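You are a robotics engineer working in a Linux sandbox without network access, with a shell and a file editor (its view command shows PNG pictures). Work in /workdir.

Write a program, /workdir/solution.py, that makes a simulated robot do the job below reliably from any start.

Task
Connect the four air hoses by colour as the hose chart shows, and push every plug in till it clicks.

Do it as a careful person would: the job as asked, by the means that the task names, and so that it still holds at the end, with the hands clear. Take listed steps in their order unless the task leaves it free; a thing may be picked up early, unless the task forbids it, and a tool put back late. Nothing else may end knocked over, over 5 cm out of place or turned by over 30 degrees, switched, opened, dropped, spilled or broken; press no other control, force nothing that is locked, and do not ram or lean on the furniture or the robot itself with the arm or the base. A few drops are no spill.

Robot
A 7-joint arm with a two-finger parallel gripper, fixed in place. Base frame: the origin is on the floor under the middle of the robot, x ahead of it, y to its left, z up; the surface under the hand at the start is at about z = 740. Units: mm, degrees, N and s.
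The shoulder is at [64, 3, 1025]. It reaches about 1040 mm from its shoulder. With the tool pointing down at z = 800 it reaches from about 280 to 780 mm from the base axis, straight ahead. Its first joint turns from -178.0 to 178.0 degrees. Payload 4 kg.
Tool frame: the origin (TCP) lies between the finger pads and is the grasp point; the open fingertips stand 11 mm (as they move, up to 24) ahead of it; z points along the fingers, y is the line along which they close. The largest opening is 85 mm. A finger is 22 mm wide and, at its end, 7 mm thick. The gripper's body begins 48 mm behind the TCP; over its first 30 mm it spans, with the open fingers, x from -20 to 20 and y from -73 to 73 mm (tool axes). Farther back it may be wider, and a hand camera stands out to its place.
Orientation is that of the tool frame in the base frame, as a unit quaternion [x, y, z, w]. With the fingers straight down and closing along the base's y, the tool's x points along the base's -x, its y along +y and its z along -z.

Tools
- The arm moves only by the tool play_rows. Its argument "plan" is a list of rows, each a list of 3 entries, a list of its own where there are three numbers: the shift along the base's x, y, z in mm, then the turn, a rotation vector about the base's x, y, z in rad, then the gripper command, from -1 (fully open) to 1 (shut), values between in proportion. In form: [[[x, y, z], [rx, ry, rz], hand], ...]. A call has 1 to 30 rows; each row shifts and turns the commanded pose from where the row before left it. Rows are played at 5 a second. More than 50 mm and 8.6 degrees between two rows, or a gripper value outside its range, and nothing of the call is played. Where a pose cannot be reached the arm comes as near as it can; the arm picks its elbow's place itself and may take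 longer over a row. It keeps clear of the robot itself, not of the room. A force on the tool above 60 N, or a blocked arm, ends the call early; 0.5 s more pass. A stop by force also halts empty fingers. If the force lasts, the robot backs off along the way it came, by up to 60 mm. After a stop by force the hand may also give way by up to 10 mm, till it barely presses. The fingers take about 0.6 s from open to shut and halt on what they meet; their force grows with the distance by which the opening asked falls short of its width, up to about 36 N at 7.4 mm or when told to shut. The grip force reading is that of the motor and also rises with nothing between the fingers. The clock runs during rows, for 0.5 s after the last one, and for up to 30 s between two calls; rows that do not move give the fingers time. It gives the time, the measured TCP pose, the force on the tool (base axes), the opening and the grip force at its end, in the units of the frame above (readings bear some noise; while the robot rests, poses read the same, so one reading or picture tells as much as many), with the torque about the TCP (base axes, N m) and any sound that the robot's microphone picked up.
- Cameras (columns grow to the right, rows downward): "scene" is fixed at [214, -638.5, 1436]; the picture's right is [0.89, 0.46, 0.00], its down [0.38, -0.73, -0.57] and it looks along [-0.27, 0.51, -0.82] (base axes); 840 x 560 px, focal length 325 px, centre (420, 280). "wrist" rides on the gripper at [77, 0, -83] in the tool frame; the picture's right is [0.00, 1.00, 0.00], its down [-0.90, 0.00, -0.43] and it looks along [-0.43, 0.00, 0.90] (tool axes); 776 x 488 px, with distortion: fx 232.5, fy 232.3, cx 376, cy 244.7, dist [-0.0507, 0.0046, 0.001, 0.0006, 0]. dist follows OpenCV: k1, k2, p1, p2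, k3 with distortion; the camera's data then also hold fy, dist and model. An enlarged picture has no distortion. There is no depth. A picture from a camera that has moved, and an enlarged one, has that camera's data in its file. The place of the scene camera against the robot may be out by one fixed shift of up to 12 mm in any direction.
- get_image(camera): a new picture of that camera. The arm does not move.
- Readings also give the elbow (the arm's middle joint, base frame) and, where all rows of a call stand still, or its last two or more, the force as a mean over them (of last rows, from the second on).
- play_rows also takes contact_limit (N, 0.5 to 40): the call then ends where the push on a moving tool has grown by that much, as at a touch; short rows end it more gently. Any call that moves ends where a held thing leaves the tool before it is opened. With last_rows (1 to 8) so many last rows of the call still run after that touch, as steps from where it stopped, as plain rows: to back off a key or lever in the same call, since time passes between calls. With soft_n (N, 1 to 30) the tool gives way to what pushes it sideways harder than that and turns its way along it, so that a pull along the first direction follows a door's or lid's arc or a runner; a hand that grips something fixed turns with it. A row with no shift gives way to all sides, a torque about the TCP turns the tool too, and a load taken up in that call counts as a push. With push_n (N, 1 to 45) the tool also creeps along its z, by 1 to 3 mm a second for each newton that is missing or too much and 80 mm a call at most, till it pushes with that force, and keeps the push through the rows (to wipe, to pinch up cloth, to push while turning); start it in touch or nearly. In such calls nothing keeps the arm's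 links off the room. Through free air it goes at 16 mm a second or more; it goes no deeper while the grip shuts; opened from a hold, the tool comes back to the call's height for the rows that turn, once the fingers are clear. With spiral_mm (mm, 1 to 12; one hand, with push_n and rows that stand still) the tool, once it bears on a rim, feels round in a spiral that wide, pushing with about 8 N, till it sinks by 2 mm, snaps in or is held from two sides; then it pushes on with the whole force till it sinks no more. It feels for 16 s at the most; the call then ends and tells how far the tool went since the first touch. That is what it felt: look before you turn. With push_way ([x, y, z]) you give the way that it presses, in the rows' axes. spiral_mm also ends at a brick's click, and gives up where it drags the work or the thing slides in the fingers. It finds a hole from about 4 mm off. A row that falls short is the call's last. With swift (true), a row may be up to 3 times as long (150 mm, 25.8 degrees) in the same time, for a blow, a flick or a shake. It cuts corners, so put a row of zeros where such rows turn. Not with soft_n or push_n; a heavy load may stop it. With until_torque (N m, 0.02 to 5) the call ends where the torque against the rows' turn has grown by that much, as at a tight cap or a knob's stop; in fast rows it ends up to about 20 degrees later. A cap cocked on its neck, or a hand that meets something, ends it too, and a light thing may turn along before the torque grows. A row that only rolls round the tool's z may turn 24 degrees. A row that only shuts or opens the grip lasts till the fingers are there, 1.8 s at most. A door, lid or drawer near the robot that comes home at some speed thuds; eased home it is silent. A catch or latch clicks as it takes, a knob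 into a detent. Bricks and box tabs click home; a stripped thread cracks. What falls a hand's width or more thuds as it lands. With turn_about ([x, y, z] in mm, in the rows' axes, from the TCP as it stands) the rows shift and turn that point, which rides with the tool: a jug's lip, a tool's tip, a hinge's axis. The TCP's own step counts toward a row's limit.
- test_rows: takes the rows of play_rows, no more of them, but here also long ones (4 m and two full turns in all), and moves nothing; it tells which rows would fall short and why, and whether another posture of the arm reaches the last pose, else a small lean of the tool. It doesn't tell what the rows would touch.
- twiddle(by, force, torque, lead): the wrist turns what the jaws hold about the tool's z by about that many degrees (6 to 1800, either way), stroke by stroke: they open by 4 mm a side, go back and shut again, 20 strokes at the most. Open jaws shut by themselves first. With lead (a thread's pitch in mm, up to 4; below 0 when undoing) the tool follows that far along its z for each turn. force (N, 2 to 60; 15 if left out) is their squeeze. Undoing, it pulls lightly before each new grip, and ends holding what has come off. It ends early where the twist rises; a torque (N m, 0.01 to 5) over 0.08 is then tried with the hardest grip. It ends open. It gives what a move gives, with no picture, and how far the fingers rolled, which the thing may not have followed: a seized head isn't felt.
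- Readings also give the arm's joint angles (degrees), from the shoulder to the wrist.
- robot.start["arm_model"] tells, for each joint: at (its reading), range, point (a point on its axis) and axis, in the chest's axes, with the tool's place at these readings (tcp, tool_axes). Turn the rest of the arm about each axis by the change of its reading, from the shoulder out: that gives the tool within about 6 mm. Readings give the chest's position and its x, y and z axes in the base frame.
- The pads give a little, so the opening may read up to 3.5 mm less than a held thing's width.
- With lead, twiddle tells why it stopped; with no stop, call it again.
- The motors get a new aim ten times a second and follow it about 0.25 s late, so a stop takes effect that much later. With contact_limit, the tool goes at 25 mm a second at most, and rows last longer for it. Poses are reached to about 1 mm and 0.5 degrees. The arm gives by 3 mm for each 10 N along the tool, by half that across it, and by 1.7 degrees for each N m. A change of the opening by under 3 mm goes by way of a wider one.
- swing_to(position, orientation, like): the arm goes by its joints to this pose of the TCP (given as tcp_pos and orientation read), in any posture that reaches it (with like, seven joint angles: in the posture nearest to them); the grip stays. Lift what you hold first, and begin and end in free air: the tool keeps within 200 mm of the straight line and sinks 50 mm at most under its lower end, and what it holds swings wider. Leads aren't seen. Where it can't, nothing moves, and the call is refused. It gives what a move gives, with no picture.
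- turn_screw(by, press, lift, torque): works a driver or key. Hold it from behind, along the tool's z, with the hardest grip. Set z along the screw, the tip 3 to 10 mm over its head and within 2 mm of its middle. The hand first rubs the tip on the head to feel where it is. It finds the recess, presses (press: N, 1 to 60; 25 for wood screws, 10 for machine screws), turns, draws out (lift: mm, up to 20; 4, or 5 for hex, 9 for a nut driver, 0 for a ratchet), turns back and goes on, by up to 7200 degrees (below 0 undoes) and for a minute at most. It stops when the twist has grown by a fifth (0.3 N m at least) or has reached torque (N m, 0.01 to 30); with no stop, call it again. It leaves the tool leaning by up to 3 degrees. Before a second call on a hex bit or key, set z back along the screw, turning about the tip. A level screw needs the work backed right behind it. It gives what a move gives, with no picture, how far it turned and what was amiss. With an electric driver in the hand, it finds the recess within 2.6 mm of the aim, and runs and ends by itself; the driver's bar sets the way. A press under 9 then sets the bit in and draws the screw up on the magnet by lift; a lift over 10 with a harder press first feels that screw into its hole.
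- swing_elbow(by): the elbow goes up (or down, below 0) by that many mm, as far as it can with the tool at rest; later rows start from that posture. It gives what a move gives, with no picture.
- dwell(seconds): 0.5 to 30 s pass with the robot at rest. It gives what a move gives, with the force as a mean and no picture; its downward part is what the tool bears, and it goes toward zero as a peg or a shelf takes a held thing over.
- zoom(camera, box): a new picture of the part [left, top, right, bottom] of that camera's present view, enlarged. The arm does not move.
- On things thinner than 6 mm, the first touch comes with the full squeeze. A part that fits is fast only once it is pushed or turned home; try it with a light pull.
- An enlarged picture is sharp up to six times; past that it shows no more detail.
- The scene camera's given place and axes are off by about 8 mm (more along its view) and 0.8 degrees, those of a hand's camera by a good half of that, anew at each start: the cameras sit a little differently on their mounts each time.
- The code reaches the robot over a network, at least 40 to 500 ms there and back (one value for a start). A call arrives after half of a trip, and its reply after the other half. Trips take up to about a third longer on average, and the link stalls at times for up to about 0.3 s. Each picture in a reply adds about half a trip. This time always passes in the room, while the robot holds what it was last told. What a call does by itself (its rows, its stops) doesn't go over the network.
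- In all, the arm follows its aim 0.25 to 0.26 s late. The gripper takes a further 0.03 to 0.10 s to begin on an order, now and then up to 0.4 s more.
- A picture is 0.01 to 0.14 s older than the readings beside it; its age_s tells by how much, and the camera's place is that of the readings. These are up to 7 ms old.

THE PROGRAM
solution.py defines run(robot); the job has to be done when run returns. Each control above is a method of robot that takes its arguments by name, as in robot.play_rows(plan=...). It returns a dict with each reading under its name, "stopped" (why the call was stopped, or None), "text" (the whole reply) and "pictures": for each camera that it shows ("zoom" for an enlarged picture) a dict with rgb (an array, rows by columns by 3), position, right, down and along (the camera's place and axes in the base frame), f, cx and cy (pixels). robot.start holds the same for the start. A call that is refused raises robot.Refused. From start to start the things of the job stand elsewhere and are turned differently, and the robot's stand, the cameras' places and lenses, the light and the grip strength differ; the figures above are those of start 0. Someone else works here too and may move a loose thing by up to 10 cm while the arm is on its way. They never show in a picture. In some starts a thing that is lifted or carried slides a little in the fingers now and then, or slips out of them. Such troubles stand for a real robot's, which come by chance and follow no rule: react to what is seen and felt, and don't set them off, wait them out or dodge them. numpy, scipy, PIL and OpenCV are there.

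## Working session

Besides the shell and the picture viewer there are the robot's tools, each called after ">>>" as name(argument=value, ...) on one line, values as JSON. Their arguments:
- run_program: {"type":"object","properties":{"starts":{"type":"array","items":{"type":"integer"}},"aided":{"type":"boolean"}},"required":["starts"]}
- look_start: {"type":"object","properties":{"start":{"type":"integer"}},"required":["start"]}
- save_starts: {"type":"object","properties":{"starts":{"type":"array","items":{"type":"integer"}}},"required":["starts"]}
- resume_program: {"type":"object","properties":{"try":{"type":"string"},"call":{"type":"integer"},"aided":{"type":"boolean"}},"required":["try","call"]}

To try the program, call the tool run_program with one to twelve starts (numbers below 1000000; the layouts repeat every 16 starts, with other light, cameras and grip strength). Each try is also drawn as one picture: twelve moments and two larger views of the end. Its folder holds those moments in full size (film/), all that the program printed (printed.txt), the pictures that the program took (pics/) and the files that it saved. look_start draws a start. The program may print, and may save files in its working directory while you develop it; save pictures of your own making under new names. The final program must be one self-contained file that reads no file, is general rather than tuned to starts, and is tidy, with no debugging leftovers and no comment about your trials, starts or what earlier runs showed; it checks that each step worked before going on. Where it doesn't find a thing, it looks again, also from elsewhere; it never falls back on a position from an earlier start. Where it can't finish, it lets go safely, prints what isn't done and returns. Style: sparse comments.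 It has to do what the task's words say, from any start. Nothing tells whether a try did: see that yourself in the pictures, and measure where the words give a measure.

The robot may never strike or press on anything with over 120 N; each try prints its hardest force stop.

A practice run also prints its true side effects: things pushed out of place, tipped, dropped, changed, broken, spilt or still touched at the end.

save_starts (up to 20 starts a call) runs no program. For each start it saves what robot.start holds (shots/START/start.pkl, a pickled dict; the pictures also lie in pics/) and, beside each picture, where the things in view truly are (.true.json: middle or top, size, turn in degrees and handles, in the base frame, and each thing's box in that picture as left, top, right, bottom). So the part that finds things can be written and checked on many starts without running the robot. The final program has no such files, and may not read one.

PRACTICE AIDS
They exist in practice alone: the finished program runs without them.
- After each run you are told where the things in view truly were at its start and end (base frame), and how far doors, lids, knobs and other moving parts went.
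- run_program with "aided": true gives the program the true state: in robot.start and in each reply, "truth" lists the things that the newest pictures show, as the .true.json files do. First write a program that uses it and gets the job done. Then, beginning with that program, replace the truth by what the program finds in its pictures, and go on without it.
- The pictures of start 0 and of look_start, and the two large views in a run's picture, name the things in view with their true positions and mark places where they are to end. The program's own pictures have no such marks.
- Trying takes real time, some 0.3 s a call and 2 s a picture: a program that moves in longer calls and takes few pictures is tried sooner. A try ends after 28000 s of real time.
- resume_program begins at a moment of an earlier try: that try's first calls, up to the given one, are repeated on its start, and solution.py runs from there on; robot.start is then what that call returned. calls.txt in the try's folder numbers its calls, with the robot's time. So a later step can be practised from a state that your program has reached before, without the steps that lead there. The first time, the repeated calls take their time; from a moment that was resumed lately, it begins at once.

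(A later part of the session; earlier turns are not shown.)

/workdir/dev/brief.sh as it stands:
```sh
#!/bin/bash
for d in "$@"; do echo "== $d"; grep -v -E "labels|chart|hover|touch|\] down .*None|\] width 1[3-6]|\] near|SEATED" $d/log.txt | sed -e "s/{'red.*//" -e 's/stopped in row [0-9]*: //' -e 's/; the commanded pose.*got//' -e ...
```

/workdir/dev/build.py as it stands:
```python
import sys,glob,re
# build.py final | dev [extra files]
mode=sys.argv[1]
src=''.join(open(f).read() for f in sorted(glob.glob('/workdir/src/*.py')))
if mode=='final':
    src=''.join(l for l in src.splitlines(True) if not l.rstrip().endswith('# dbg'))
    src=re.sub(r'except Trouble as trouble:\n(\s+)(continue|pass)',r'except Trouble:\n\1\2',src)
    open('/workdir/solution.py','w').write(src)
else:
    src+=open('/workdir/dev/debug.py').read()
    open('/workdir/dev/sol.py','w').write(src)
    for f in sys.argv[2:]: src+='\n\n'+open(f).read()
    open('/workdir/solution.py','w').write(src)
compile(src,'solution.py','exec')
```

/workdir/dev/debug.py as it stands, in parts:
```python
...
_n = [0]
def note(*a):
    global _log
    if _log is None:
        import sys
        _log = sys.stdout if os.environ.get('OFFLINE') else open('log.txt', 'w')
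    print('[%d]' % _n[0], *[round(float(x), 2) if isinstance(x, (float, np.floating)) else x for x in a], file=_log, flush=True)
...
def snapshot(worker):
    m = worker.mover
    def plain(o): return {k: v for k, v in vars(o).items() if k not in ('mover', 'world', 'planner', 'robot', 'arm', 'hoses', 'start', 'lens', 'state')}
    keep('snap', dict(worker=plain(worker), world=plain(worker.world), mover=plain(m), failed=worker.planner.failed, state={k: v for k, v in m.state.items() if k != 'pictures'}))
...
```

>>> run_program(starts=[0,1,2,3,5,8,10,15], aided=true)

```text
start 0: the program crashed; ended at 176 s after 74 calls; force stops 0; side effects: none; picture: runs/014_start0/film.png
truly, at the start (base frame, mm): blue air hose middle [580.0, -82.0, 743.0]; blue hose plug middle [516.0, -185.0, 747.0], turned 56.0 degrees; blue hose plug middle [558.0, -201.0, 747.0], turned 77.0 degrees; red air hose middle [586.0, -14.0, 744.0]; red hose plug middle [480.0, -72.0, 747.0], turned 113.0 degrees; red hose plug middle [509.0, -107.0, 747.0], turned -156.0 degrees; green air hose middle [99.0, -559.0, 743.0]; green hose plug middle [89.0, -439.0, 747.0], turned 92.0 degrees; green hose plug middle [133.0, -444.0, 747.0], turned 29.0 degrees; black air hose middle [150.0, -646.0, 752.0]; black hose plug middle [185.0, -531.0, 747.0], turned 160.0 degrees; black hose plug middle [217.0, -548.0, 747.0], turned 151.0 degrees
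truly, at the end (base frame, mm): blue air hose middle [580.0, -82.0, 743.0]; blue hose plug middle [516.0, -185.0, 747.0], turned 60.0 degrees; blue hose plug middle [558.0, -201.0, 747.0], turned 79.0 degrees; red air hose middle [364.0, -133.0, 792.0]; red hose plug middle [416.0, -197.0, 807.0], turned -36.0 degrees; red hose plug middle [491.0, -125.0, 747.0], turned 75.0 degrees; green air hose middle [99.0, -559.0, 743.0]; green hose plug middle [89.0, -439.0, 747.0], turned 92.0 degrees; green hose plug middle [133.0, -444.0, 747.0], turned 29.0 degrees; black air hose middle [150.0, -646.0, 752.0]; black hose plug middle [185.0, -531.0, 747.0], turned 160.0 degrees; black hose plug middle [217.0, -548.0, 747.0], turned 151.0 degrees; hose chart middle [581.0, -562.0, 873.0], turned -121.0 degrees
Traceback (most recent call last):
  File "solution.py", line 1825, in run
    worker.work()
    ~~~~~~~~~~~^^
  File "solution.py", line 1809, in work
    self.connect_all()
    ~~~~~~~~~~~~~~~~^^
  File "solution.py", line 1816, in connect_all
    if len(self.free_ports(colour)) == 1 and not self.put_by(colour) and colour in order[:2]:
                                                 ~~~~~~~~~~~^^^^^^^^
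  File "solution.py", line 1781, in put_by
    snapshot(self)  # dbg
    ~~~~~~~~^^^^^^
  File "solution.py", line 1855, in snapshot
    keep('snap', dict(worker=plain(worker), world=plain(worker.world), mover=plain(m), failed=worker.planner.failed, state={k: v for k, v in m.state.items() if k != 'pictures'}))
    ~~~~^^^^^^^^^^^^^^^^^^^^^^^^^^^^^^^^^^^^^^^^^^^^^^^^^^^^^^^^^^^^^^^^^^^^^^^^^^^^^^^^^^^^^^^^^^^^^^^^^^^^^^^^^^^^^^^^^^^^^^^^^^^^^^^^^^^^^^^^^^^^^^^^^^^^^^^^^^^^^^^^^^^^^^^^^^
  File "solution.py", line 1851, in keep
    pickle.dump(obj, open('%s_%03d.pkl' % (name, _n[0]), 'wb'))
    ~~~~~~~~~~~^^^^^^^^^^^^^^^^^^^^^^^^^^^^^^^^^^^^^^^^^^^^^^^^
_pickle.PicklingError: Can't pickle <class '<run_path>.Pose'>: import of module '<run_path>' failed

start 1: the program crashed; ended at 147 s after 67 calls; force stops 0; side effects: none; picture: runs/014_start1/film.png
truly, at the start (base frame, mm): blue air hose middle [546.0, -340.0, 743.0]; blue hose plug middle [431.0, -376.0, 747.0], turned 28.0 degrees; blue hose plug middle [452.0, -416.0, 747.0], turned 28.0 degrees; red air hose middle [513.0, -196.0, 743.0]; red hose plug middle [464.0, -305.0, 747.0], turned 112.0 degrees; red hose plug middle [497.0, -315.0, 747.0], turned 58.0 degrees; green air hose middle [248.0, -724.0, 743.0]; green hose plug middle [247.0, -604.0, 747.0], turned -1.0 degrees; green hose plug middle [292.0, -612.0, 747.0], turned -100.0 degrees; black air hose middle [75.0, -696.0, 743.0]; black hose plug middle [184.0, -644.0, 747.0], turned -50.0 degrees; black hose plug middle [195.0, -688.0, 747.0], turned 80.0 degrees
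truly, at the end (base frame, mm): blue air hose middle [546.0, -340.0, 743.0]; blue hose plug middle [431.0, -376.0, 747.0], turned 28.0 degrees; blue hose plug middle [452.0, -416.0, 747.0], turned 28.0 degrees; red air hose middle [352.0, -280.0, 831.0]; red hose plug middle [431.0, -319.0, 747.0], turned -126.0 degrees; red hose plug middle [380.0, -374.0, 808.0], turned 177.0 degrees; green air hose middle [248.0, -724.0, 743.0]; green hose plug middle [247.0, -604.0, 747.0], turned -1.0 degrees; green hose plug middle [292.0, -612.0, 747.0], turned -100.0 degrees; black air hose middle [75.0, -696.0, 743.0]; black hose plug middle [184.0, -644.0, 747.0], turned -50.0 degrees; black hose plug middle [195.0, -688.0, 747.0], turned 80.0 degrees; hose chart middle [609.0, -632.0, 873.0], turned -137.0 degrees
Traceback (most recent call last):
  File "solution.py", line 1825, in run
    worker.work()
    ~~~~~~~~~~~^^
  File "solution.py", line 1809, in work
    self.connect_all()
    ~~~~~~~~~~~~~~~~^^
  File "solution.py", line 1816, in connect_all
    if len(self.free_ports(colour)) == 1 and not self.put_by(colour) and colour in order[:2]:
                                                 ~~~~~~~~~~~^^^^^^^^
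  File "solution.py", line 1781, in put_by
    snapshot(self)  # dbg
    ~~~~~~~~^^^^^^
  File "solution.py", line 1855, in snapshot
    keep('snap', dict(worker=plain(worker), world=plain(worker.world), mover=plain(m), failed=worker.planner.failed, state={k: v for k, v in m.state.items() if k != 'pictures'}))
    ~~~~^^^^^^^^^^^^^^^^^^^^^^^^^^^^^^^^^^^^^^^^^^^^^^^^^^^^^^^^^^^^^^^^^^^^^^^^^^^^^^^^^^^^^^^^^^^^^^^^^^^^^^^^^^^^^^^^^^^^^^^^^^^^^^^^^^^^^^^^^^^^^^^^^^^^^^^^^^^^^^^^^^^^^^^^^^
  File "solution.py", line 1851, in keep
    pickle.dump(obj, open('%s_%03d.pkl' % (name, _n[0]), 'wb'))
    ~~~~~~~~~~~^^^^^^^^^^^^^^^^^^^^^^^^^^^^^^^^^^^^^^^^^^^^^^^^
_pickle.PicklingError: Can't pickle <class '<run_path>.Pose'>: import of module '<run_path>' failed

start 2: the program crashed; ended at 147 s after 72 calls; force stops 0; side effects: none; picture: runs/014_start2/film.png
truly, at the start (base frame, mm): blue air hose middle [652.0, -292.0, 743.0]; blue hose plug middle [531.0, -297.0, 747.0], turned 14.0 degrees; blue hose plug middle [542.0, -341.0, 747.0], turned 13.0 degrees; red air hose middle [521.0, -185.0, 743.0]; red hose plug middle [416.0, -244.0, 747.0], turned 66.0 degrees; red hose plug middle [445.0, -279.0, 747.0], turned 34.0 degrees; green air hose middle [81.0, -565.0, 743.0]; green hose plug middle [110.0, -448.0, 747.0], turned 64.0 degrees; green hose plug middle [151.0, -466.0, 747.0], turned 31.0 degrees; black air hose middle [196.0, -708.0, 743.0]; black hose plug middle [247.0, -599.0, 747.0], turned 52.0 degrees; black hose plug middle [284.0, -626.0, 747.0], turned 20.0 degrees; hose chart middle [579.0, -637.0, 873.0], turned -145.0 degrees
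truly, at the end (base frame, mm): blue air hose middle [652.0, -292.0, 743.0]; blue hose plug middle [531.0, -297.0, 747.0], turned 14.0 degrees; blue hose plug middle [542.0, -341.0, 747.0], turned 13.0 degrees; red air hose middle [373.0, -209.0, 814.0]; red hose plug middle [381.0, -304.0, 807.0], turned -79.0 degrees; red hose plug middle [435.0, -286.0, 747.0], turned 15.0 degrees; green air hose middle [81.0, -565.0, 743.0]; green hose plug middle [110.0, -448.0, 747.0], turned 64.0 degrees; green hose plug middle [151.0, -466.0, 747.0], turned 31.0 degrees; black air hose middle [196.0, -708.0, 743.0]; black hose plug middle [247.0, -599.0, 747.0], turned 52.0 degrees; black hose plug middle [284.0, -626.0, 747.0], turned 20.0 degrees; hose chart middle [579.0, -637.0, 873.0], turned -145.0 degrees
Traceback (most recent call last):
  File "solution.py", line 1825, in run
    worker.work()
    ~~~~~~~~~~~^^
  File "solution.py", line 1809, in work
    self.connect_all()
    ~~~~~~~~~~~~~~~~^^
  File "solution.py", line 1816, in connect_all
    if len(self.free_ports(colour)) == 1 and not self.put_by(colour) and colour in order[:2]:
                                                 ~~~~~~~~~~~^^^^^^^^
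  File "solution.py", line 1781, in put_by
    snapshot(self)  # dbg
    ~~~~~~~~^^^^^^
  File "solution.py", line 1855, in snapshot
    keep('snap', dict(worker=plain(worker), world=plain(worker.world), mover=plain(m), failed=worker.planner.failed, state={k: v for k, v in m.state.items() if k != 'pictures'}))
    ~~~~^^^^^^^^^^^^^^^^^^^^^^^^^^^^^^^^^^^^^^^^^^^^^^^^^^^^^^^^^^^^^^^^^^^^^^^^^^^^^^^^^^^^^^^^^^^^^^^^^^^^^^^^^^^^^^^^^^^^^^^^^^^^^^^^^^^^^^^^^^^^^^^^^^^^^^^^^^^^^^^^^^^^^^^^^^
  File "solution.py", line 1851, in keep
    pickle.dump(obj, open('%s_%03d.pkl' % (name, _n[0]), 'wb'))
    ~~~~~~~~~~~^^^^^^^^^^^^^^^^^^^^^^^^^^^^^^^^^^^^^^^^^^^^^^^^
_pickle.PicklingError: Can't pickle <class '<run_path>.Pose'>: import of module '<run_path>' failed

start 3: the program crashed; ended at 152 s after 66 calls; force stops 0; side effects: none; picture: runs/014_start3/film.png
truly, at the start (base frame, mm): blue air hose middle [711.0, -323.0, 743.0]; blue hose plug middle [596.0, -355.0, 747.0], turned 27.0 degrees; blue hose plug middle [615.0, -396.0, 747.0], turned 27.0 degrees; red air hose middle [598.0, -222.0, 743.0]; red hose plug middle [495.0, -284.0, 747.0], turned 67.0 degrees; red hose plug middle [525.0, -317.0, 747.0], turned 39.0 degrees; green air hose middle [22.0, -701.0, 743.0]; green hose plug middle [127.0, -642.0, 747.0], turned 17.0 degrees; green hose plug middle [141.0, -685.0, 747.0], turned -16.0 degrees; black air hose middle [70.0, -550.0, 743.0]; black hose plug middle [182.0, -505.0, 747.0], turned 9.0 degrees; black hose plug middle [191.0, -549.0, 747.0], turned -23.0 degrees
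truly, at the end (base frame, mm): blue air hose middle [711.0, -323.0, 743.0]; blue hose plug middle [596.0, -355.0, 747.0], turned 27.0 degrees; blue hose plug middle [615.0, -396.0, 747.0], turned 27.0 degrees; red air hose middle [421.0, -250.0, 799.0]; red hose plug middle [416.0, -339.0, 807.0], turned -100.0 degrees; red hose plug middle [513.0, -325.0, 747.0], turned 28.0 degrees; green air hose middle [22.0, -701.0, 743.0]; green hose plug middle [127.0, -642.0, 747.0], turned 17.0 degrees; green hose plug middle [141.0, -685.0, 747.0], turned -16.0 degrees; black air hose middle [70.0, -550.0, 743.0]; black hose plug middle [182.0, -505.0, 747.0], turned 9.0 degrees; black hose plug middle [191.0, -549.0, 747.0], turned -23.0 degrees; hose chart middle [661.0, -577.0, 873.0], turned -131.0 degrees
Traceback (most recent call last):
  File "solution.py", line 1825, in run
    worker.work()
    ~~~~~~~~~~~^^
  File "solution.py", line 1809, in work
    self.connect_all()
    ~~~~~~~~~~~~~~~~^^
  File "solution.py", line 1816, in connect_all
    if len(self.free_ports(colour)) == 1 and not self.put_by(colour) and colour in order[:2]:
                                                 ~~~~~~~~~~~^^^^^^^^
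  File "solution.py", line 1781, in put_by
    snapshot(self)  # dbg
    ~~~~~~~~^^^^^^
  File "solution.py", line 1855, in snapshot
    keep('snap', dict(worker=plain(worker), world=plain(worker.world), mover=plain(m), failed=worker.planner.failed, state={k: v for k, v in m.state.items() if k != 'pictures'}))
    ~~~~^^^^^^^^^^^^^^^^^^^^^^^^^^^^^^^^^^^^^^^^^^^^^^^^^^^^^^^^^^^^^^^^^^^^^^^^^^^^^^^^^^^^^^^^^^^^^^^^^^^^^^^^^^^^^^^^^^^^^^^^^^^^^^^^^^^^^^^^^^^^^^^^^^^^^^^^^^^^^^^^^^^^^^^^^^
  File "solution.py", line 1851, in keep
    pickle.dump(obj, open('%s_%03d.pkl' % (name, _n[0]), 'wb'))
    ~~~~~~~~~~~^^^^^^^^^^^^^^^^^^^^^^^^^^^^^^^^^^^^^^^^^^^^^^^^
_pickle.PicklingError: Can't pickle <class '<run_path>.Pose'>: import of module '<run_path>' failed

start 5: the program crashed; ended at 225 s after 96 calls; force stops 0; side effects: none; picture: runs/014_start5/film.png
truly, at the start (base frame, mm): blue air hose middle [537.0, 265.0, 743.0]; blue hose plug middle [545.0, 144.0, 747.0], turned 91.0 degrees; blue hose plug middle [588.0, 156.0, 747.0], turned 114.0 degrees; red air hose middle [457.0, 209.0, 743.0]; red hose plug middle [391.0, 109.0, 747.0], turned 94.0 degrees; red hose plug middle [432.0, 91.0, 747.0], turned 62.0 degrees; green air hose middle [508.0, -375.0, 743.0]; green hose plug middle [424.0, -302.0, 747.0], turned 70.0 degrees; green hose plug middle [453.0, -260.0, 747.0], turned 105.0 degrees; black air hose middle [482.0, -481.0, 743.0]; black hose plug middle [440.0, -367.0, 747.0], turned 54.0 degrees; black hose plug middle [498.0, -359.0, 747.0], turned -82.0 degrees; hose chart middle [733.0, -226.0, 873.0], turned -104.0 degrees
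truly, at the end (base frame, mm): blue air hose middle [537.0, 265.0, 743.0]; blue hose plug middle [545.0, 144.0, 747.0], turned 91.0 degrees; blue hose plug middle [588.0, 156.0, 747.0], turned 114.0 degrees; red air hose middle [432.0, 113.0, 844.0]; red hose plug middle [378.0, 105.0, 750.0], turned 166.0 degrees; red hose plug middle [384.0, 6.0, 807.0], turned -83.0 degrees; green air hose middle [508.0, -375.0, 743.0]; green hose plug middle [424.0, -302.0, 747.0], turned 70.0 degrees; green hose plug middle [453.0, -260.0, 747.0], turned 105.0 degrees; black air hose middle [482.0, -481.0, 743.0]; black hose plug middle [440.0, -367.0, 747.0], turned 54.0 degrees; black hose plug middle [498.0, -359.0, 747.0], turned -82.0 degrees
Traceback (most recent call last):
  File "solution.py", line 1825, in run
    worker.work()
    ~~~~~~~~~~~^^
  File "solution.py", line 1809, in work
    self.connect_all()
    ~~~~~~~~~~~~~~~~^^
  File "solution.py", line 1816, in connect_all
    if len(self.free_ports(colour)) == 1 and not self.put_by(colour) and colour in order[:2]:
                                                 ~~~~~~~~~~~^^^^^^^^
  File "solution.py", line 1781, in put_by
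    snapshot(self)  # dbg
    ~~~~~~~~^^^^^^
  File "solution.py", line 1855, in snapshot
    keep('snap', dict(worker=plain(worker), world=plain(worker.world), mover=plain(m), failed=worker.planner.failed, state={k: v for k, v in m.state.items() if k != 'pictures'}))
    ~~~~^^^^^^^^^^^^^^^^^^^^^^^^^^^^^^^^^^^^^^^^^^^^^^^^^^^^^^^^^^^^^^^^^^^^^^^^^^^^^^^^^^^^^^^^^^^^^^^^^^^^^^^^^^^^^^^^^^^^^^^^^^^^^^^^^^^^^^^^^^^^^^^^^^^^^^^^^^^^^^^^^^^^^^^^^^
  File "solution.py", line 1851, in keep
    pickle.dump(obj, open('%s_%03d.pkl' % (name, _n[0]), 'wb'))
    ~~~~~~~~~~~^^^^^^^^^^^^^^^^^^^^^^^^^^^^^^^^^^^^^^^^^^^^^^^^
_pickle.PicklingError: Can't pickle <class '<run_path>.Pose'>: import of module '<run_path>' failed

start 8: the program crashed; ended at 208 s after 97 calls; force stops 0; side effects: none; picture: runs/014_start8/film.png
truly, at the start (base frame, mm): blue air hose middle [606.0, -189.0, 743.0]; blue hose plug middle [554.0, -298.0, 747.0], turned -151.0 degrees; blue hose plug middle [598.0, -309.0, 747.0], turned 88.0 degrees; red air hose middle [667.0, -109.0, 744.0]; red hose plug middle [545.0, -114.0, 747.0], turned 93.0 degrees; red hose plug middle [560.0, -160.0, 747.0], turned -168.0 degrees; green air hose middle [93.0, -560.0, 743.0]; green hose plug middle [186.0, -483.0, 747.0], turned 27.0 degrees; green hose plug middle [208.0, -523.0, 747.0], turned -6.0 degrees; black air hose middle [175.0, -658.0, 743.0]; black hose plug middle [275.0, -591.0, 747.0], turned 21.0 degrees; black hose plug middle [293.0, -632.0, 747.0], turned -12.0 degrees
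truly, at the end (base frame, mm): blue air hose middle [605.0, -189.0, 743.0]; blue hose plug middle [554.0, -298.0, 747.0], turned 59.0 degrees; blue hose plug middle [598.0, -309.0, 747.0], turned 76.0 degrees; red air hose middle [563.0, -308.0, 812.0]; red hose plug middle [487.0, -267.0, 808.0], turned -96.0 degrees; red hose plug middle [543.0, -195.0, 747.0], turned -163.0 degrees; green air hose middle [93.0, -560.0, 743.0]; green hose plug middle [186.0, -483.0, 747.0], turned 27.0 degrees; green hose plug middle [208.0, -523.0, 747.0], turned -6.0 degrees; black air hose middle [175.0, -658.0, 743.0]; black hose plug middle [275.0, -591.0, 747.0], turned 21.0 degrees; black hose plug middle [293.0, -632.0, 747.0], turned -12.0 degrees; hose chart middle [723.0, -497.0, 873.0], turned -130.0 degrees
Traceback (most recent call last):
  File "solution.py", line 1825, in run
    worker.work()
    ~~~~~~~~~~~^^
  File "solution.py", line 1809, in work
    self.connect_all()
    ~~~~~~~~~~~~~~~~^^
  File "solution.py", line 1816, in connect_all
    if len(self.free_ports(colour)) == 1 and not self.put_by(colour) and colour in order[:2]:
                                                 ~~~~~~~~~~~^^^^^^^^
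  File "solution.py", line 1781, in put_by
    snapshot(self)  # dbg
    ~~~~~~~~^^^^^^
  File "solution.py", line 1855, in snapshot
    keep('snap', dict(worker=plain(worker), world=plain(worker.world), mover=plain(m), failed=worker.planner.failed, state={k: v for k, v in m.state.items() if k != 'pictures'}))
    ~~~~^^^^^^^^^^^^^^^^^^^^^^^^^^^^^^^^^^^^^^^^^^^^^^^^^^^^^^^^^^^^^^^^^^^^^^^^^^^^^^^^^^^^^^^^^^^^^^^^^^^^^^^^^^^^^^^^^^^^^^^^^^^^^^^^^^^^^^^^^^^^^^^^^^^^^^^^^^^^^^^^^^^^^^^^^^
  File "solution.py", line 1851, in keep
    pickle.dump(obj, open('%s_%03d.pkl' % (name, _n[0]), 'wb'))
    ~~~~~~~~~~~^^^^^^^^^^^^^^^^^^^^^^^^^^^^^^^^^^^^^^^^^^^^^^^^
_pickle.PicklingError: Can't pickle <class '<run_path>.Pose'>: import of module '<run_path>' failed

start 10: the program crashed; ended at 178 s after 79 calls; force stops 0; side effects: none; picture: runs/014_start10/film.png
truly, at the start (base frame, mm): blue air hose middle [804.0, -292.0, 743.0]; blue hose plug middle [687.0, -323.0, 747.0], turned 27.0 degrees; blue hose plug middle [707.0, -363.0, 747.0], turned 26.0 degrees; red air hose middle [680.0, -121.0, 743.0]; red hose plug middle [592.0, -203.0, 747.0], turned 79.0 degrees; red hose plug middle [628.0, -229.0, 747.0], turned 51.0 degrees; green air hose middle [191.0, -509.0, 743.0]; green hose plug middle [268.0, -416.0, 747.0], turned 38.0 degrees; green hose plug middle [296.0, -451.0, 747.0], turned 5.0 degrees; black air hose middle [324.0, -717.0, 743.0]; black hose plug middle [365.0, -604.0, 747.0], turned 57.0 degrees; black hose plug middle [404.0, -627.0, 747.0], turned 25.0 degrees
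truly, at the end (base frame, mm): blue air hose middle [804.0, -292.0, 743.0]; blue hose plug middle [687.0, -323.0, 747.0], turned 27.0 degrees; blue hose plug middle [707.0, -363.0, 747.0], turned 26.0 degrees; red air hose middle [497.0, -217.0, 796.0]; red hose plug middle [523.0, -304.0, 808.0], turned -94.0 degrees; red hose plug middle [615.0, -243.0, 747.0], turned 51.0 degrees; green air hose middle [191.0, -509.0, 743.0]; green hose plug middle [268.0, -416.0, 747.0], turned 38.0 degrees; green hose plug middle [296.0, -451.0, 747.0], turned 5.0 degrees; black air hose middle [324.0, -717.0, 743.0]; black hose plug middle [365.0, -604.0, 747.0], turned 57.0 degrees; black hose plug middle [404.0, -627.0, 747.0], turned 25.0 degrees; hose chart middle [773.0, -560.0, 873.0], turned -119.0 degrees
Traceback (most recent call last):
  File "solution.py", line 1825, in run
    worker.work()
    ~~~~~~~~~~~^^
  File "solution.py", line 1809, in work
    self.connect_all()
    ~~~~~~~~~~~~~~~~^^
  File "solution.py", line 1816, in connect_all
    if len(self.free_ports(colour)) == 1 and not self.put_by(colour) and colour in order[:2]:
                                                 ~~~~~~~~~~~^^^^^^^^
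  File "solution.py", line 1781, in put_by
    snapshot(self)  # dbg
    ~~~~~~~~^^^^^^
  File "solution.py", line 1855, in snapshot
    keep('snap', dict(worker=plain(worker), world=plain(worker.world), mover=plain(m), failed=worker.planner.failed, state={k: v for k, v in m.state.items() if k != 'pictures'}))
    ~~~~^^^^^^^^^^^^^^^^^^^^^^^^^^^^^^^^^^^^^^^^^^^^^^^^^^^^^^^^^^^^^^^^^^^^^^^^^^^^^^^^^^^^^^^^^^^^^^^^^^^^^^^^^^^^^^^^^^^^^^^^^^^^^^^^^^^^^^^^^^^^^^^^^^^^^^^^^^^^^^^^^^^^^^^^^^
  File "solution.py", line 1851, in keep
    pickle.dump(obj, open('%s_%03d.pkl' % (name, _n[0]), 'wb'))
    ~~~~~~~~~~~^^^^^^^^^^^^^^^^^^^^^^^^^^^^^^^^^^^^^^^^^^^^^^^^
_pickle.PicklingError: Can't pickle <class '<run_path>.Pose'>: import of module '<run_path>' failed

start 15: the program crashed; ended at 154 s after 66 calls; force stops 0; side effects: none; picture: runs/014_start15/film.png
truly, at the start (base frame, mm): blue air hose middle [713.0, -291.0, 743.0]; blue hose plug middle [593.0, -296.0, 747.0], turned 14.0 degrees; blue hose plug middle [603.0, -340.0, 747.0], turned 13.0 degrees; red air hose middle [532.0, -104.0, 743.0]; red hose plug middle [447.0, -189.0, 747.0], turned 81.0 degrees; red hose plug middle [484.0, -214.0, 747.0], turned 53.0 degrees; green air hose middle [224.0, -645.0, 744.0]; green hose plug middle [221.0, -525.0, 747.0], turned 154.0 degrees; green hose plug middle [265.0, -532.0, 747.0], turned 174.0 degrees; black air hose middle [257.0, -717.0, 744.0]; black hose plug middle [363.0, -660.0, 747.0], turned -150.0 degrees; black hose plug middle [377.0, -703.0, 747.0], turned 24.0 degrees
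truly, at the end (base frame, mm): blue air hose middle [713.0, -291.0, 743.0]; blue hose plug middle [593.0, -296.0, 747.0], turned 14.0 degrees; blue hose plug middle [603.0, -340.0, 747.0], turned 13.0 degrees; red air hose middle [549.0, -302.0, 835.0]; red hose plug middle [452.0, -303.0, 808.0], turned -91.0 degrees; red hose plug middle [488.0, -250.0, 747.0], turned -126.0 degrees; green air hose middle [224.0, -645.0, 744.0]; green hose plug middle [221.0, -525.0, 747.0], turned 154.0 degrees; green hose plug middle [265.0, -532.0, 747.0], turned 174.0 degrees; black air hose middle [257.0, -717.0, 744.0]; black hose plug middle [363.0, -660.0, 747.0], turned -150.0 degrees; black hose plug middle [377.0, -703.0, 747.0], turned 24.0 degrees; hose chart middle [649.0, -658.0, 873.0], turned -131.0 degrees
Traceback (most recent call last):
  File "solution.py", line 1825, in run
    worker.work()
    ~~~~~~~~~~~^^
  File "solution.py", line 1809, in work
    self.connect_all()
    ~~~~~~~~~~~~~~~~^^
  File "solution.py", line 1816, in connect_all
    if len(self.free_ports(colour)) == 1 and not self.put_by(colour) and colour in order[:2]:
                                                 ~~~~~~~~~~~^^^^^^^^
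  File "solution.py", line 1781, in put_by
    snapshot(self)  # dbg
    ~~~~~~~~^^^^^^
  File "solution.py", line 1855, in snapshot
    keep('snap', dict(worker=plain(worker), world=plain(worker.world), mover=plain(m), failed=worker.planner.failed, state={k: v for k, v in m.state.items() if k != 'pictures'}))
    ~~~~^^^^^^^^^^^^^^^^^^^^^^^^^^^^^^^^^^^^^^^^^^^^^^^^^^^^^^^^^^^^^^^^^^^^^^^^^^^^^^^^^^^^^^^^^^^^^^^^^^^^^^^^^^^^^^^^^^^^^^^^^^^^^^^^^^^^^^^^^^^^^^^^^^^^^^^^^^^^^^^^^^^^^^^^^^
  File "solution.py", line 1851, in keep
    pickle.dump(obj, open('%s_%03d.pkl' % (name, _n[0]), 'wb'))
    ~~~~~~~~~~~^^^^^^^^^^^^^^^^^^^^^^^^^^^^^^^^^^^^^^^^^^^^^^^^
_pickle.PicklingError: Can't pickle <class '<run_path>.Pose'>: import of module '<run_path>' failed
```

```bash
cd /workdir && python3 - <<'E'
s=open('dev/debug.py').read()
s=s.replace("'lens', 'state')","'lens', 'state', 'aim')")
s=s.replace("""    pickle.dump(obj, open('%s_%03d.pkl' % (name, _n[0]), 'wb'))""","""    try: pickle.dump(obj, open('%s_%03d.pkl' % (name, _n[0]), 'wb'))
    except Exception as e: note('keep failed', e)""")
s+='''_run = run
def guarded(f):
    try: f()
    except Exception as e:
        import traceback
        note('CRASH', traceback.format_exc()); print('CRASH', repr(e))
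def run(robot): guarded(lambda: _run(robot))
'''
open('dev/debug.py','w').write(s)
E
python3 dev/build.py dev; dev/brief.sh runs/014_start{0,1,2,3,5,8,10,15} | grep -E "PLAN|pushed|stopped|calib"
```

```text
[32] calibration [-1.24 -2.67 -2.71] [-0.28 0.05 -0.42] z 796.16 err [0.16 0.44 1.53] [7 7 7 7 3 4 1 3] 2.54
[36] calibration [-1.09 -2.39 -2.57] [-0.22 0.02 -0.3 ] z 796.03 err [0.13 0.48 1.71] [8 8 8 8 4 5 1 3] 1.76
[40] calibration [-1.25 -2.37 -2.5 ] [-0.2 0.06 -0.53] z 796.08 err [0.16 0.44 1.4 ] [9 9 9 9 4 6 2 4] 1.75
[52] PLAN red A cost 1.69 lean 55 flip 1 from (-167,-204,7|-5,0|0.59) to (-33,-160,91|85,-0) easy 95 top 100
[71] pushed 14 [ 1.14 -2.04 0.94] [-0.9 0.9 -0.5] ['snap'] SANK; the commanded pose is now the measured one 15.7
[32] calibration [9.35 1.34 4. ] [-0.23 -0.09 -0.2 ] z 796.62 err [0.19 0.33 0.47] [5 8 9 7 2 6 5 2] 2.16
[44] PLAN red A cost 1.83 lean 55 flip 1 from (-160,-120,7|26,0|0.67) to (-35,-160,91|-55,-0) easy -116 top 100
[64] pushed 14 [0.75 0.67 0.32] [ 0.4 -0.7 0.1] ['snap'] SANK; the commanded pose is now the measured one 15.3
[38] calibration [ 0.3 2.06 -9.4 ] [ 0.04 -0.03 -0.44] z 796.1 err [0.13 0.44 1.85] [7 7 7 7 2 3 3 3] 1.99
[50] PLAN red A cost 3.44 lean 55 flip 1 from (-101,-177,7|-4,0|0.71) to (-33,-160,90|55,-0) easy 94 top 100
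[69] pushed 14 [ 1.21 -1.04 0.05] [-0.6 -0.4 0.4] ['snap'] SANK; the commanded pose is now the measured one 15.9
[33] calibration [ 2.49 -1.95 -0.07] [-0.07 -0.16 -0.45] z 796.99 err [0.16 0.33 0.55] [7 7 7 7 2 3 4 3] 2.42
[45] PLAN red A cost 1.96 lean 55 flip 1 from (-129,-145,7|-3,0|0.73) to (-34,-160,90|36,-0) easy 93 top 100
[63] pushed 14 [ 1.37 -0.67 2.46] [ 0. 1. -0.4] ['snap'] SANK; the commanded pose is now the measured one 16.1
[39] calibration [-0.61 -3.26 2.04] [-0.16 0.36 -0.17] z 796.49 err [0.17 0.5 1.87] [5 7 6 7 2 5 4 3] 2.06
[51] PLAN red A cost 2.1 lean 55 flip 1 from (-139,-152,7|-22,-0|0.72) to (-34,-160,90|90,-0) easy 112 top 100
[63] stopped the held thing left the tool; the commanded pose is now the measured one [-0.3 0.1 0.4] 0.0
[77] PLAN red A cost 2.5 lean 55 flip 1 from (-122,-111,7|-22,0|0.71) to (-34,-160,90|0,-0) easy -68 top 100
[93] pushed 14 [-1.22 0.22 1.26] [ 0.9 -0.9 0.5] ['snap'] SANK; the commanded pose is now the measured one 15.5
[62] calibration [ 2.86 -0.89 -10.98] [ 0.09 -0.12 0.2 ] z 796.78 err [0.16 0.32 1.64] [6 9 7 7 3 3 3 4] 2.04
[75] PLAN red A cost 3.55 lean 35 flip -1 from (-187,-227,7|-32,0|0.71) to (-36,-160,90|25,-0) easy 122 top 100
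[93] pushed 14 [-1.63 2.38 -0.84] [ 2.7 -4.5 6.8] [] None 15.5
[94] pushed 20 [-1.78 1.69 1.66] [ 1.6 -4.6 19.3] ['snap'] None 15.5
[35] calibration [ 2.83 5.65 -8.03] [ 0.17 -0.2 -0.32] z 796.8 err [0.13 0.31 1.05] [7 7 7 7 3 3 1 2] 2.13
[40] calibration [ 2.99 6.02 -7.82] [ 0.25 -0.25 -0.22] z 796.73 err [0.15 0.37 1.1 ] [8 8 8 8 4 4 1 2] 1.63
[45] calibration [ 2.92 5.94 -7.94] [ 0.23 -0.24 -0.18] z 796.83 err [0.2 0.41 0.76] [9 9 9 9 4 5 4 3] 1.67
[57] PLAN red A cost 2.32 lean 55 flip 1 from (-157,-184,7|9,0|0.64) to (-34,-160,90|35,-0) easy 81 top 100
[76] pushed 14 [ 3. -1.74 1.74] [-0.2 1.2 -0.4] ['snap'] SANK; the commanded pose is now the measured one 15.6
[32] calibration [ 4.05 0.24 -7.13] [ 0.25 -0.11 -0.74] z 797.27 err [0.14 0.35 0.5 ] [7 7 7 7 3 3 4 3] 1.99
[46] PLAN red A cost 2.61 lean 55 flip 1 from (-111,-245,7|12,0|0.73) to (-33,-160,90|45,-0) easy 78 top 100
[63] pushed 14 [ 1.51 -2.07 0.31] [-0.5 -0.3 0.9] ['snap'] SANK; the commanded pose is now the measured one 16.1
```

>>> run_program(starts=[0,1,2,3,5,8,10,15], aided=true)

```text
start 0: the program ran to its end; ended at 1292 s after 470 calls; force stops 0; side effects: none; picture: runs/015_start0/film.png
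truly, at the start (base frame, mm): blue air hose middle [580.0, -82.0, 743.0]; blue hose plug middle [516.0, -185.0, 747.0], turned 56.0 degrees; blue hose plug middle [558.0, -201.0, 747.0], turned 77.0 degrees; red air hose middle [586.0, -14.0, 744.0]; red hose plug middle [480.0, -72.0, 747.0], turned 113.0 degrees; red hose plug middle [509.0, -107.0, 747.0], turned -156.0 degrees; green air hose middle [99.0, -559.0, 743.0]; green hose plug middle [89.0, -439.0, 747.0], turned 92.0 degrees; green hose plug middle [133.0, -444.0, 747.0], turned 29.0 degrees; black air hose middle [150.0, -646.0, 752.0]; black hose plug middle [185.0, -531.0, 747.0], turned 160.0 degrees; black hose plug middle [217.0, -548.0, 747.0], turned 151.0 degrees
truly, at the end (base frame, mm): blue air hose middle [395.0, -326.0, 887.0]; blue hose plug middle [505.0, -336.0, 807.0], turned -110.0 degrees; blue hose plug middle [285.0, -328.0, 807.0], turned 162.0 degrees; red air hose middle [480.0, -260.0, 870.0]; red hose plug middle [416.0, -197.0, 809.0], turned -51.0 degrees; red hose plug middle [462.0, -378.0, 807.0], turned -23.0 degrees; green air hose middle [394.0, -326.0, 855.0]; green hose plug middle [244.0, -370.0, 810.0], turned -151.0 degrees; green hose plug middle [493.0, -270.0, 754.0], turned -70.0 degrees; black air hose middle [337.0, -358.0, 858.0]; black hose plug middle [373.0, -240.0, 807.0], turned 53.0 degrees; black hose plug middle [378.0, -462.0, 808.0], turned -169.0 degrees; hose chart middle [581.0, -562.0, 873.0], turned -121.0 degrees
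['1', '2', '3', '4', 'A', 'B', 'C', 'D']

start 1: the program ran to its end; ended at 1386 s after 547 calls; force stops 0; side effects: none; picture: runs/015_start1/film.png
truly, at the start (base frame, mm): blue air hose middle [546.0, -340.0, 743.0]; blue hose plug middle [431.0, -376.0, 747.0], turned 28.0 degrees; blue hose plug middle [452.0, -416.0, 747.0], turned 28.0 degrees; red air hose middle [513.0, -196.0, 743.0]; red hose plug middle [464.0, -305.0, 747.0], turned 112.0 degrees; red hose plug middle [497.0, -315.0, 747.0], turned 58.0 degrees; green air hose middle [248.0, -724.0, 743.0]; green hose plug middle [247.0, -604.0, 747.0], turned -1.0 degrees; green hose plug middle [292.0, -612.0, 747.0], turned -100.0 degrees; black air hose middle [75.0, -696.0, 743.0]; black hose plug middle [184.0, -644.0, 747.0], turned -50.0 degrees; black hose plug middle [195.0, -688.0, 747.0], turned 80.0 degrees
truly, at the end (base frame, mm): blue air hose middle [366.0, -494.0, 867.0]; blue hose plug middle [469.0, -512.0, 807.0], turned -161.0 degrees; blue hose plug middle [250.0, -505.0, 807.0], turned 112.0 degrees; red air hose middle [385.0, -468.0, 878.0]; red hose plug middle [427.0, -554.0, 807.0], turned 83.0 degrees; red hose plug middle [381.0, -374.0, 807.0], turned -162.0 degrees; green air hose middle [293.0, -590.0, 809.0]; green hose plug middle [208.0, -547.0, 807.0], turned -129.0 degrees; green hose plug middle [384.0, -597.0, 807.0], turned -39.0 degrees; black air hose middle [384.0, -523.0, 854.0]; black hose plug middle [341.0, -639.0, 808.0], turned -18.0 degrees; black hose plug middle [339.0, -416.0, 807.0], turned -41.0 degrees; hose chart middle [609.0, -632.0, 873.0], turned -137.0 degrees
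['1', '2', '3', '4', 'A', 'B', 'C', 'D']

start 2: the program ran to its end; ended at 1116 s after 476 calls; force stops 0; side effects: none; picture: runs/015_start2/film.png
truly, at the start (base frame, mm): blue air hose middle [652.0, -292.0, 743.0]; blue hose plug middle [531.0, -297.0, 747.0], turned 14.0 degrees; blue hose plug middle [542.0, -341.0, 747.0], turned 13.0 degrees; red air hose middle [521.0, -185.0, 743.0]; red hose plug middle [416.0, -244.0, 747.0], turned 66.0 degrees; red hose plug middle [445.0, -279.0, 747.0], turned 34.0 degrees; green air hose middle [81.0, -565.0, 743.0]; green hose plug middle [110.0, -448.0, 747.0], turned 64.0 degrees; green hose plug middle [151.0, -466.0, 747.0], turned 31.0 degrees; black air hose middle [196.0, -708.0, 743.0]; black hose plug middle [247.0, -599.0, 747.0], turned 52.0 degrees; black hose plug middle [284.0, -626.0, 747.0], turned 20.0 degrees; hose chart middle [579.0, -637.0, 873.0], turned -145.0 degrees
truly, at the end (base frame, mm): blue air hose middle [374.0, -412.0, 822.0]; blue hose plug middle [250.0, -434.0, 807.0], turned 0.0 degrees; blue hose plug middle [469.0, -441.0, 807.0], turned -178.0 degrees; red air hose middle [368.0, -209.0, 811.0]; red hose plug middle [381.0, -303.0, 807.0], turned -80.0 degrees; red hose plug middle [436.0, -284.0, 747.0], turned 17.0 degrees; green air hose middle [295.0, -501.0, 821.0]; green hose plug middle [208.0, -477.0, 807.0], turned -142.0 degrees; green hose plug middle [385.0, -526.0, 807.0], turned 139.0 degrees; black air hose middle [288.0, -666.0, 782.0]; black hose plug middle [120.0, -708.0, 747.0], turned 99.0 degrees; black hose plug middle [342.0, -568.0, 807.0], turned -81.0 degrees
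['1', '3', '4', 'A', 'C', 'D']

start 3: the program ran to its end; ended at 1953 s after 770 calls; force stops 0; side effects: none; picture: runs/015_start3/film.png
truly, at the start (base frame, mm): blue air hose middle [711.0, -323.0, 743.0]; blue hose plug middle [596.0, -355.0, 747.0], turned 27.0 degrees; blue hose plug middle [615.0, -396.0, 747.0], turned 27.0 degrees; red air hose middle [598.0, -222.0, 743.0]; red hose plug middle [495.0, -284.0, 747.0], turned 67.0 degrees; red hose plug middle [525.0, -317.0, 747.0], turned 39.0 degrees; green air hose middle [22.0, -701.0, 743.0]; green hose plug middle [127.0, -642.0, 747.0], turned 17.0 degrees; green hose plug middle [141.0, -685.0, 747.0], turned -16.0 degrees; black air hose middle [70.0, -550.0, 743.0]; black hose plug middle [182.0, -505.0, 747.0], turned 9.0 degrees; black hose plug middle [191.0, -549.0, 747.0], turned -23.0 degrees
truly, at the end (base frame, mm): blue air hose middle [396.0, -481.0, 893.0]; blue hose plug middle [504.0, -477.0, 807.0], turned -158.0 degrees; blue hose plug middle [286.0, -469.0, 807.0], turned -171.0 degrees; red air hose middle [495.0, -399.0, 832.0]; red hose plug middle [416.0, -339.0, 807.0], turned -118.0 degrees; red hose plug middle [462.0, -519.0, 807.0], turned -69.0 degrees; green air hose middle [311.0, -581.0, 807.0]; green hose plug middle [243.0, -512.0, 807.0], turned -161.0 degrees; green hose plug middle [420.0, -562.0, 807.0], turned -69.0 degrees; black air hose middle [286.0, -626.0, 786.0]; black hose plug middle [198.0, -504.0, 747.0], turned 24.0 degrees; black hose plug middle [377.0, -604.0, 807.0], turned -140.0 degrees; hose chart middle [661.0, -577.0, 873.0], turned -131.0 degrees
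['1', '2', '3', '4', 'A', 'C', 'D']

start 5: the program ran to its end; ended at 2291 s after 788 calls; force stops 0; side effects: none; picture: runs/015_start5/film.png
truly, at the start (base frame, mm): blue air hose middle [537.0, 265.0, 743.0]; blue hose plug middle [545.0, 144.0, 747.0], turned 91.0 degrees; blue hose plug middle [588.0, 156.0, 747.0], turned 114.0 degrees; red air hose middle [457.0, 209.0, 743.0]; red hose plug middle [391.0, 109.0, 747.0], turned 94.0 degrees; red hose plug middle [432.0, 91.0, 747.0], turned 62.0 degrees; green air hose middle [508.0, -375.0, 743.0]; green hose plug middle [424.0, -302.0, 747.0], turned 70.0 degrees; green hose plug middle [453.0, -260.0, 747.0], turned 105.0 degrees; black air hose middle [482.0, -481.0, 743.0]; black hose plug middle [440.0, -367.0, 747.0], turned 54.0 degrees; black hose plug middle [498.0, -359.0, 747.0], turned -82.0 degrees; hose chart middle [733.0, -226.0, 873.0], turned -104.0 degrees
truly, at the end (base frame, mm): blue air hose middle [458.0, -82.0, 810.0]; blue hose plug middle [384.0, -179.0, 807.0], turned 2.0 degrees; blue hose plug middle [544.0, -30.0, 807.0], turned -139.0 degrees; red air hose middle [437.0, -103.0, 844.0]; red hose plug middle [384.0, 4.0, 808.0], turned -3.0 degrees; red hose plug middle [543.0, -90.0, 807.0], turned -51.0 degrees; green air hose middle [376.0, -321.0, 780.0]; green hose plug middle [384.0, -240.0, 807.0], turned -148.0 degrees; green hose plug middle [390.0, -389.0, 747.0], turned 9.0 degrees; black air hose middle [444.0, -159.0, 842.0]; black hose plug middle [544.0, -209.0, 808.0], turned -116.0 degrees; black hose plug middle [384.0, -54.0, 808.0], turned 134.0 degrees; hose chart middle [733.0, -226.0, 873.0], turned -104.0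 degrees
['1', '2', '4', 'A', 'B', 'C', 'D']

start 8: the program ran to its end; ended at 1832 s after 700 calls; force stops 0; side effects: none; picture: runs/015_start8/film.png
truly, at the start (base frame, mm): blue air hose middle [606.0, -189.0, 743.0]; blue hose plug middle [554.0, -298.0, 747.0], turned -151.0 degrees; blue hose plug middle [598.0, -309.0, 747.0], turned 88.0 degrees; red air hose middle [667.0, -109.0, 744.0]; red hose plug middle [545.0, -114.0, 747.0], turned 93.0 degrees; red hose plug middle [560.0, -160.0, 747.0], turned -168.0 degrees; green air hose middle [93.0, -560.0, 743.0]; green hose plug middle [186.0, -483.0, 747.0], turned 27.0 degrees; green hose plug middle [208.0, -523.0, 747.0], turned -6.0 degrees; black air hose middle [175.0, -658.0, 743.0]; black hose plug middle [275.0, -591.0, 747.0], turned 21.0 degrees; black hose plug middle [293.0, -632.0, 747.0], turned -12.0 degrees
truly, at the end (base frame, mm): blue air hose middle [497.0, -399.0, 816.0]; blue hose plug middle [356.0, -399.0, 808.0], turned 32.0 degrees; blue hose plug middle [576.0, -406.0, 807.0], turned 62.0 degrees; red air hose middle [525.0, -361.0, 793.0]; red hose plug middle [488.0, -268.0, 807.0], turned -115.0 degrees; red hose plug middle [533.0, -449.0, 808.0], turned -74.0 degrees; green air hose middle [387.0, -502.0, 894.0]; green hose plug middle [314.0, -442.0, 808.0], turned 180.0 degrees; green hose plug middle [490.0, -491.0, 807.0], turned 159.0 degrees; black air hose middle [353.0, -559.0, 801.0]; black hose plug middle [448.0, -533.0, 808.0], turned -139.0 degrees; black hose plug middle [321.0, -584.0, 747.0], turned -37.0 degrees; hose chart middle [723.0, -497.0, 873.0], turned -130.0 degrees
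['1', '2', '3', '4', 'A', 'C', 'D']

start 10: the program ran to its end; ended at 1826 s after 765 calls; force stops 0; side effects: none; picture: runs/015_start10/film.png
truly, at the start (base frame, mm): blue air hose middle [804.0, -292.0, 743.0]; blue hose plug middle [687.0, -323.0, 747.0], turned 27.0 degrees; blue hose plug middle [707.0, -363.0, 747.0], turned 26.0 degrees; red air hose middle [680.0, -121.0, 743.0]; red hose plug middle [592.0, -203.0, 747.0], turned 79.0 degrees; red hose plug middle [628.0, -229.0, 747.0], turned 51.0 degrees; green air hose middle [191.0, -509.0, 743.0]; green hose plug middle [268.0, -416.0, 747.0], turned 38.0 degrees; green hose plug middle [296.0, -451.0, 747.0], turned 5.0 degrees; black air hose middle [324.0, -717.0, 743.0]; black hose plug middle [365.0, -604.0, 747.0], turned 57.0 degrees; black hose plug middle [404.0, -627.0, 747.0], turned 25.0 degrees
truly, at the end (base frame, mm): blue air hose middle [661.0, -432.0, 783.0]; blue hose plug middle [611.0, -441.0, 807.0], turned 80.0 degrees; blue hose plug middle [566.0, -354.0, 747.0], turned 50.0 degrees; red air hose middle [577.0, -392.0, 809.0]; red hose plug middle [568.0, -484.0, 807.0], turned 140.0 degrees; red hose plug middle [523.0, -303.0, 807.0], turned 111.0 degrees; green air hose middle [420.0, -510.0, 857.0]; green hose plug middle [349.0, -477.0, 807.0], turned -175.0 degrees; green hose plug middle [525.0, -525.0, 807.0], turned -171.0 degrees; black air hose middle [549.0, -620.0, 813.0]; black hose plug middle [484.0, -568.0, 807.0], turned -80.0 degrees; black hose plug middle [438.0, -619.0, 748.0], turned -94.0 degrees
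['1', '2', '3', '4', 'A', 'D']

start 15: the program ran to its end; ended at 2001 s after 742 calls; force stops 0; side effects: none; picture: runs/015_start15/film.png
truly, at the start (base frame, mm): blue air hose middle [713.0, -291.0, 743.0]; blue hose plug middle [593.0, -296.0, 747.0], turned 14.0 degrees; blue hose plug middle [603.0, -340.0, 747.0], turned 13.0 degrees; red air hose middle [532.0, -104.0, 743.0]; red hose plug middle [447.0, -189.0, 747.0], turned 81.0 degrees; red hose plug middle [484.0, -214.0, 747.0], turned 53.0 degrees; green air hose middle [224.0, -645.0, 744.0]; green hose plug middle [221.0, -525.0, 747.0], turned 154.0 degrees; green hose plug middle [265.0, -532.0, 747.0], turned 174.0 degrees; black air hose middle [257.0, -717.0, 744.0]; black hose plug middle [363.0, -660.0, 747.0], turned -150.0 degrees; black hose plug middle [377.0, -703.0, 747.0], turned 24.0 degrees
truly, at the end (base frame, mm): blue air hose middle [437.0, -428.0, 817.0]; blue hose plug middle [320.0, -434.0, 807.0], turned 33.0 degrees; blue hose plug middle [540.0, -441.0, 809.0], turned -166.0 degrees; red air hose middle [514.0, -387.0, 810.0]; red hose plug middle [497.0, -484.0, 808.0], turned 147.0 degrees; red hose plug middle [452.0, -303.0, 808.0], turned -175.0 degrees; green air hose middle [349.0, -504.0, 804.0]; green hose plug middle [259.0, -500.0, 750.0], turned 129.0 degrees; green hose plug middle [279.0, -477.0, 807.0], turned -3.0 degrees; black air hose middle [409.0, -456.0, 818.0]; black hose plug middle [413.0, -568.0, 807.0], turned 38.0 degrees; black hose plug middle [410.0, -345.0, 807.0], turned -154.0 degrees; hose chart middle [649.0, -658.0, 873.0], turned -131.0 degrees
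['1', '2', '4', 'A', 'B', 'C', 'D']
```

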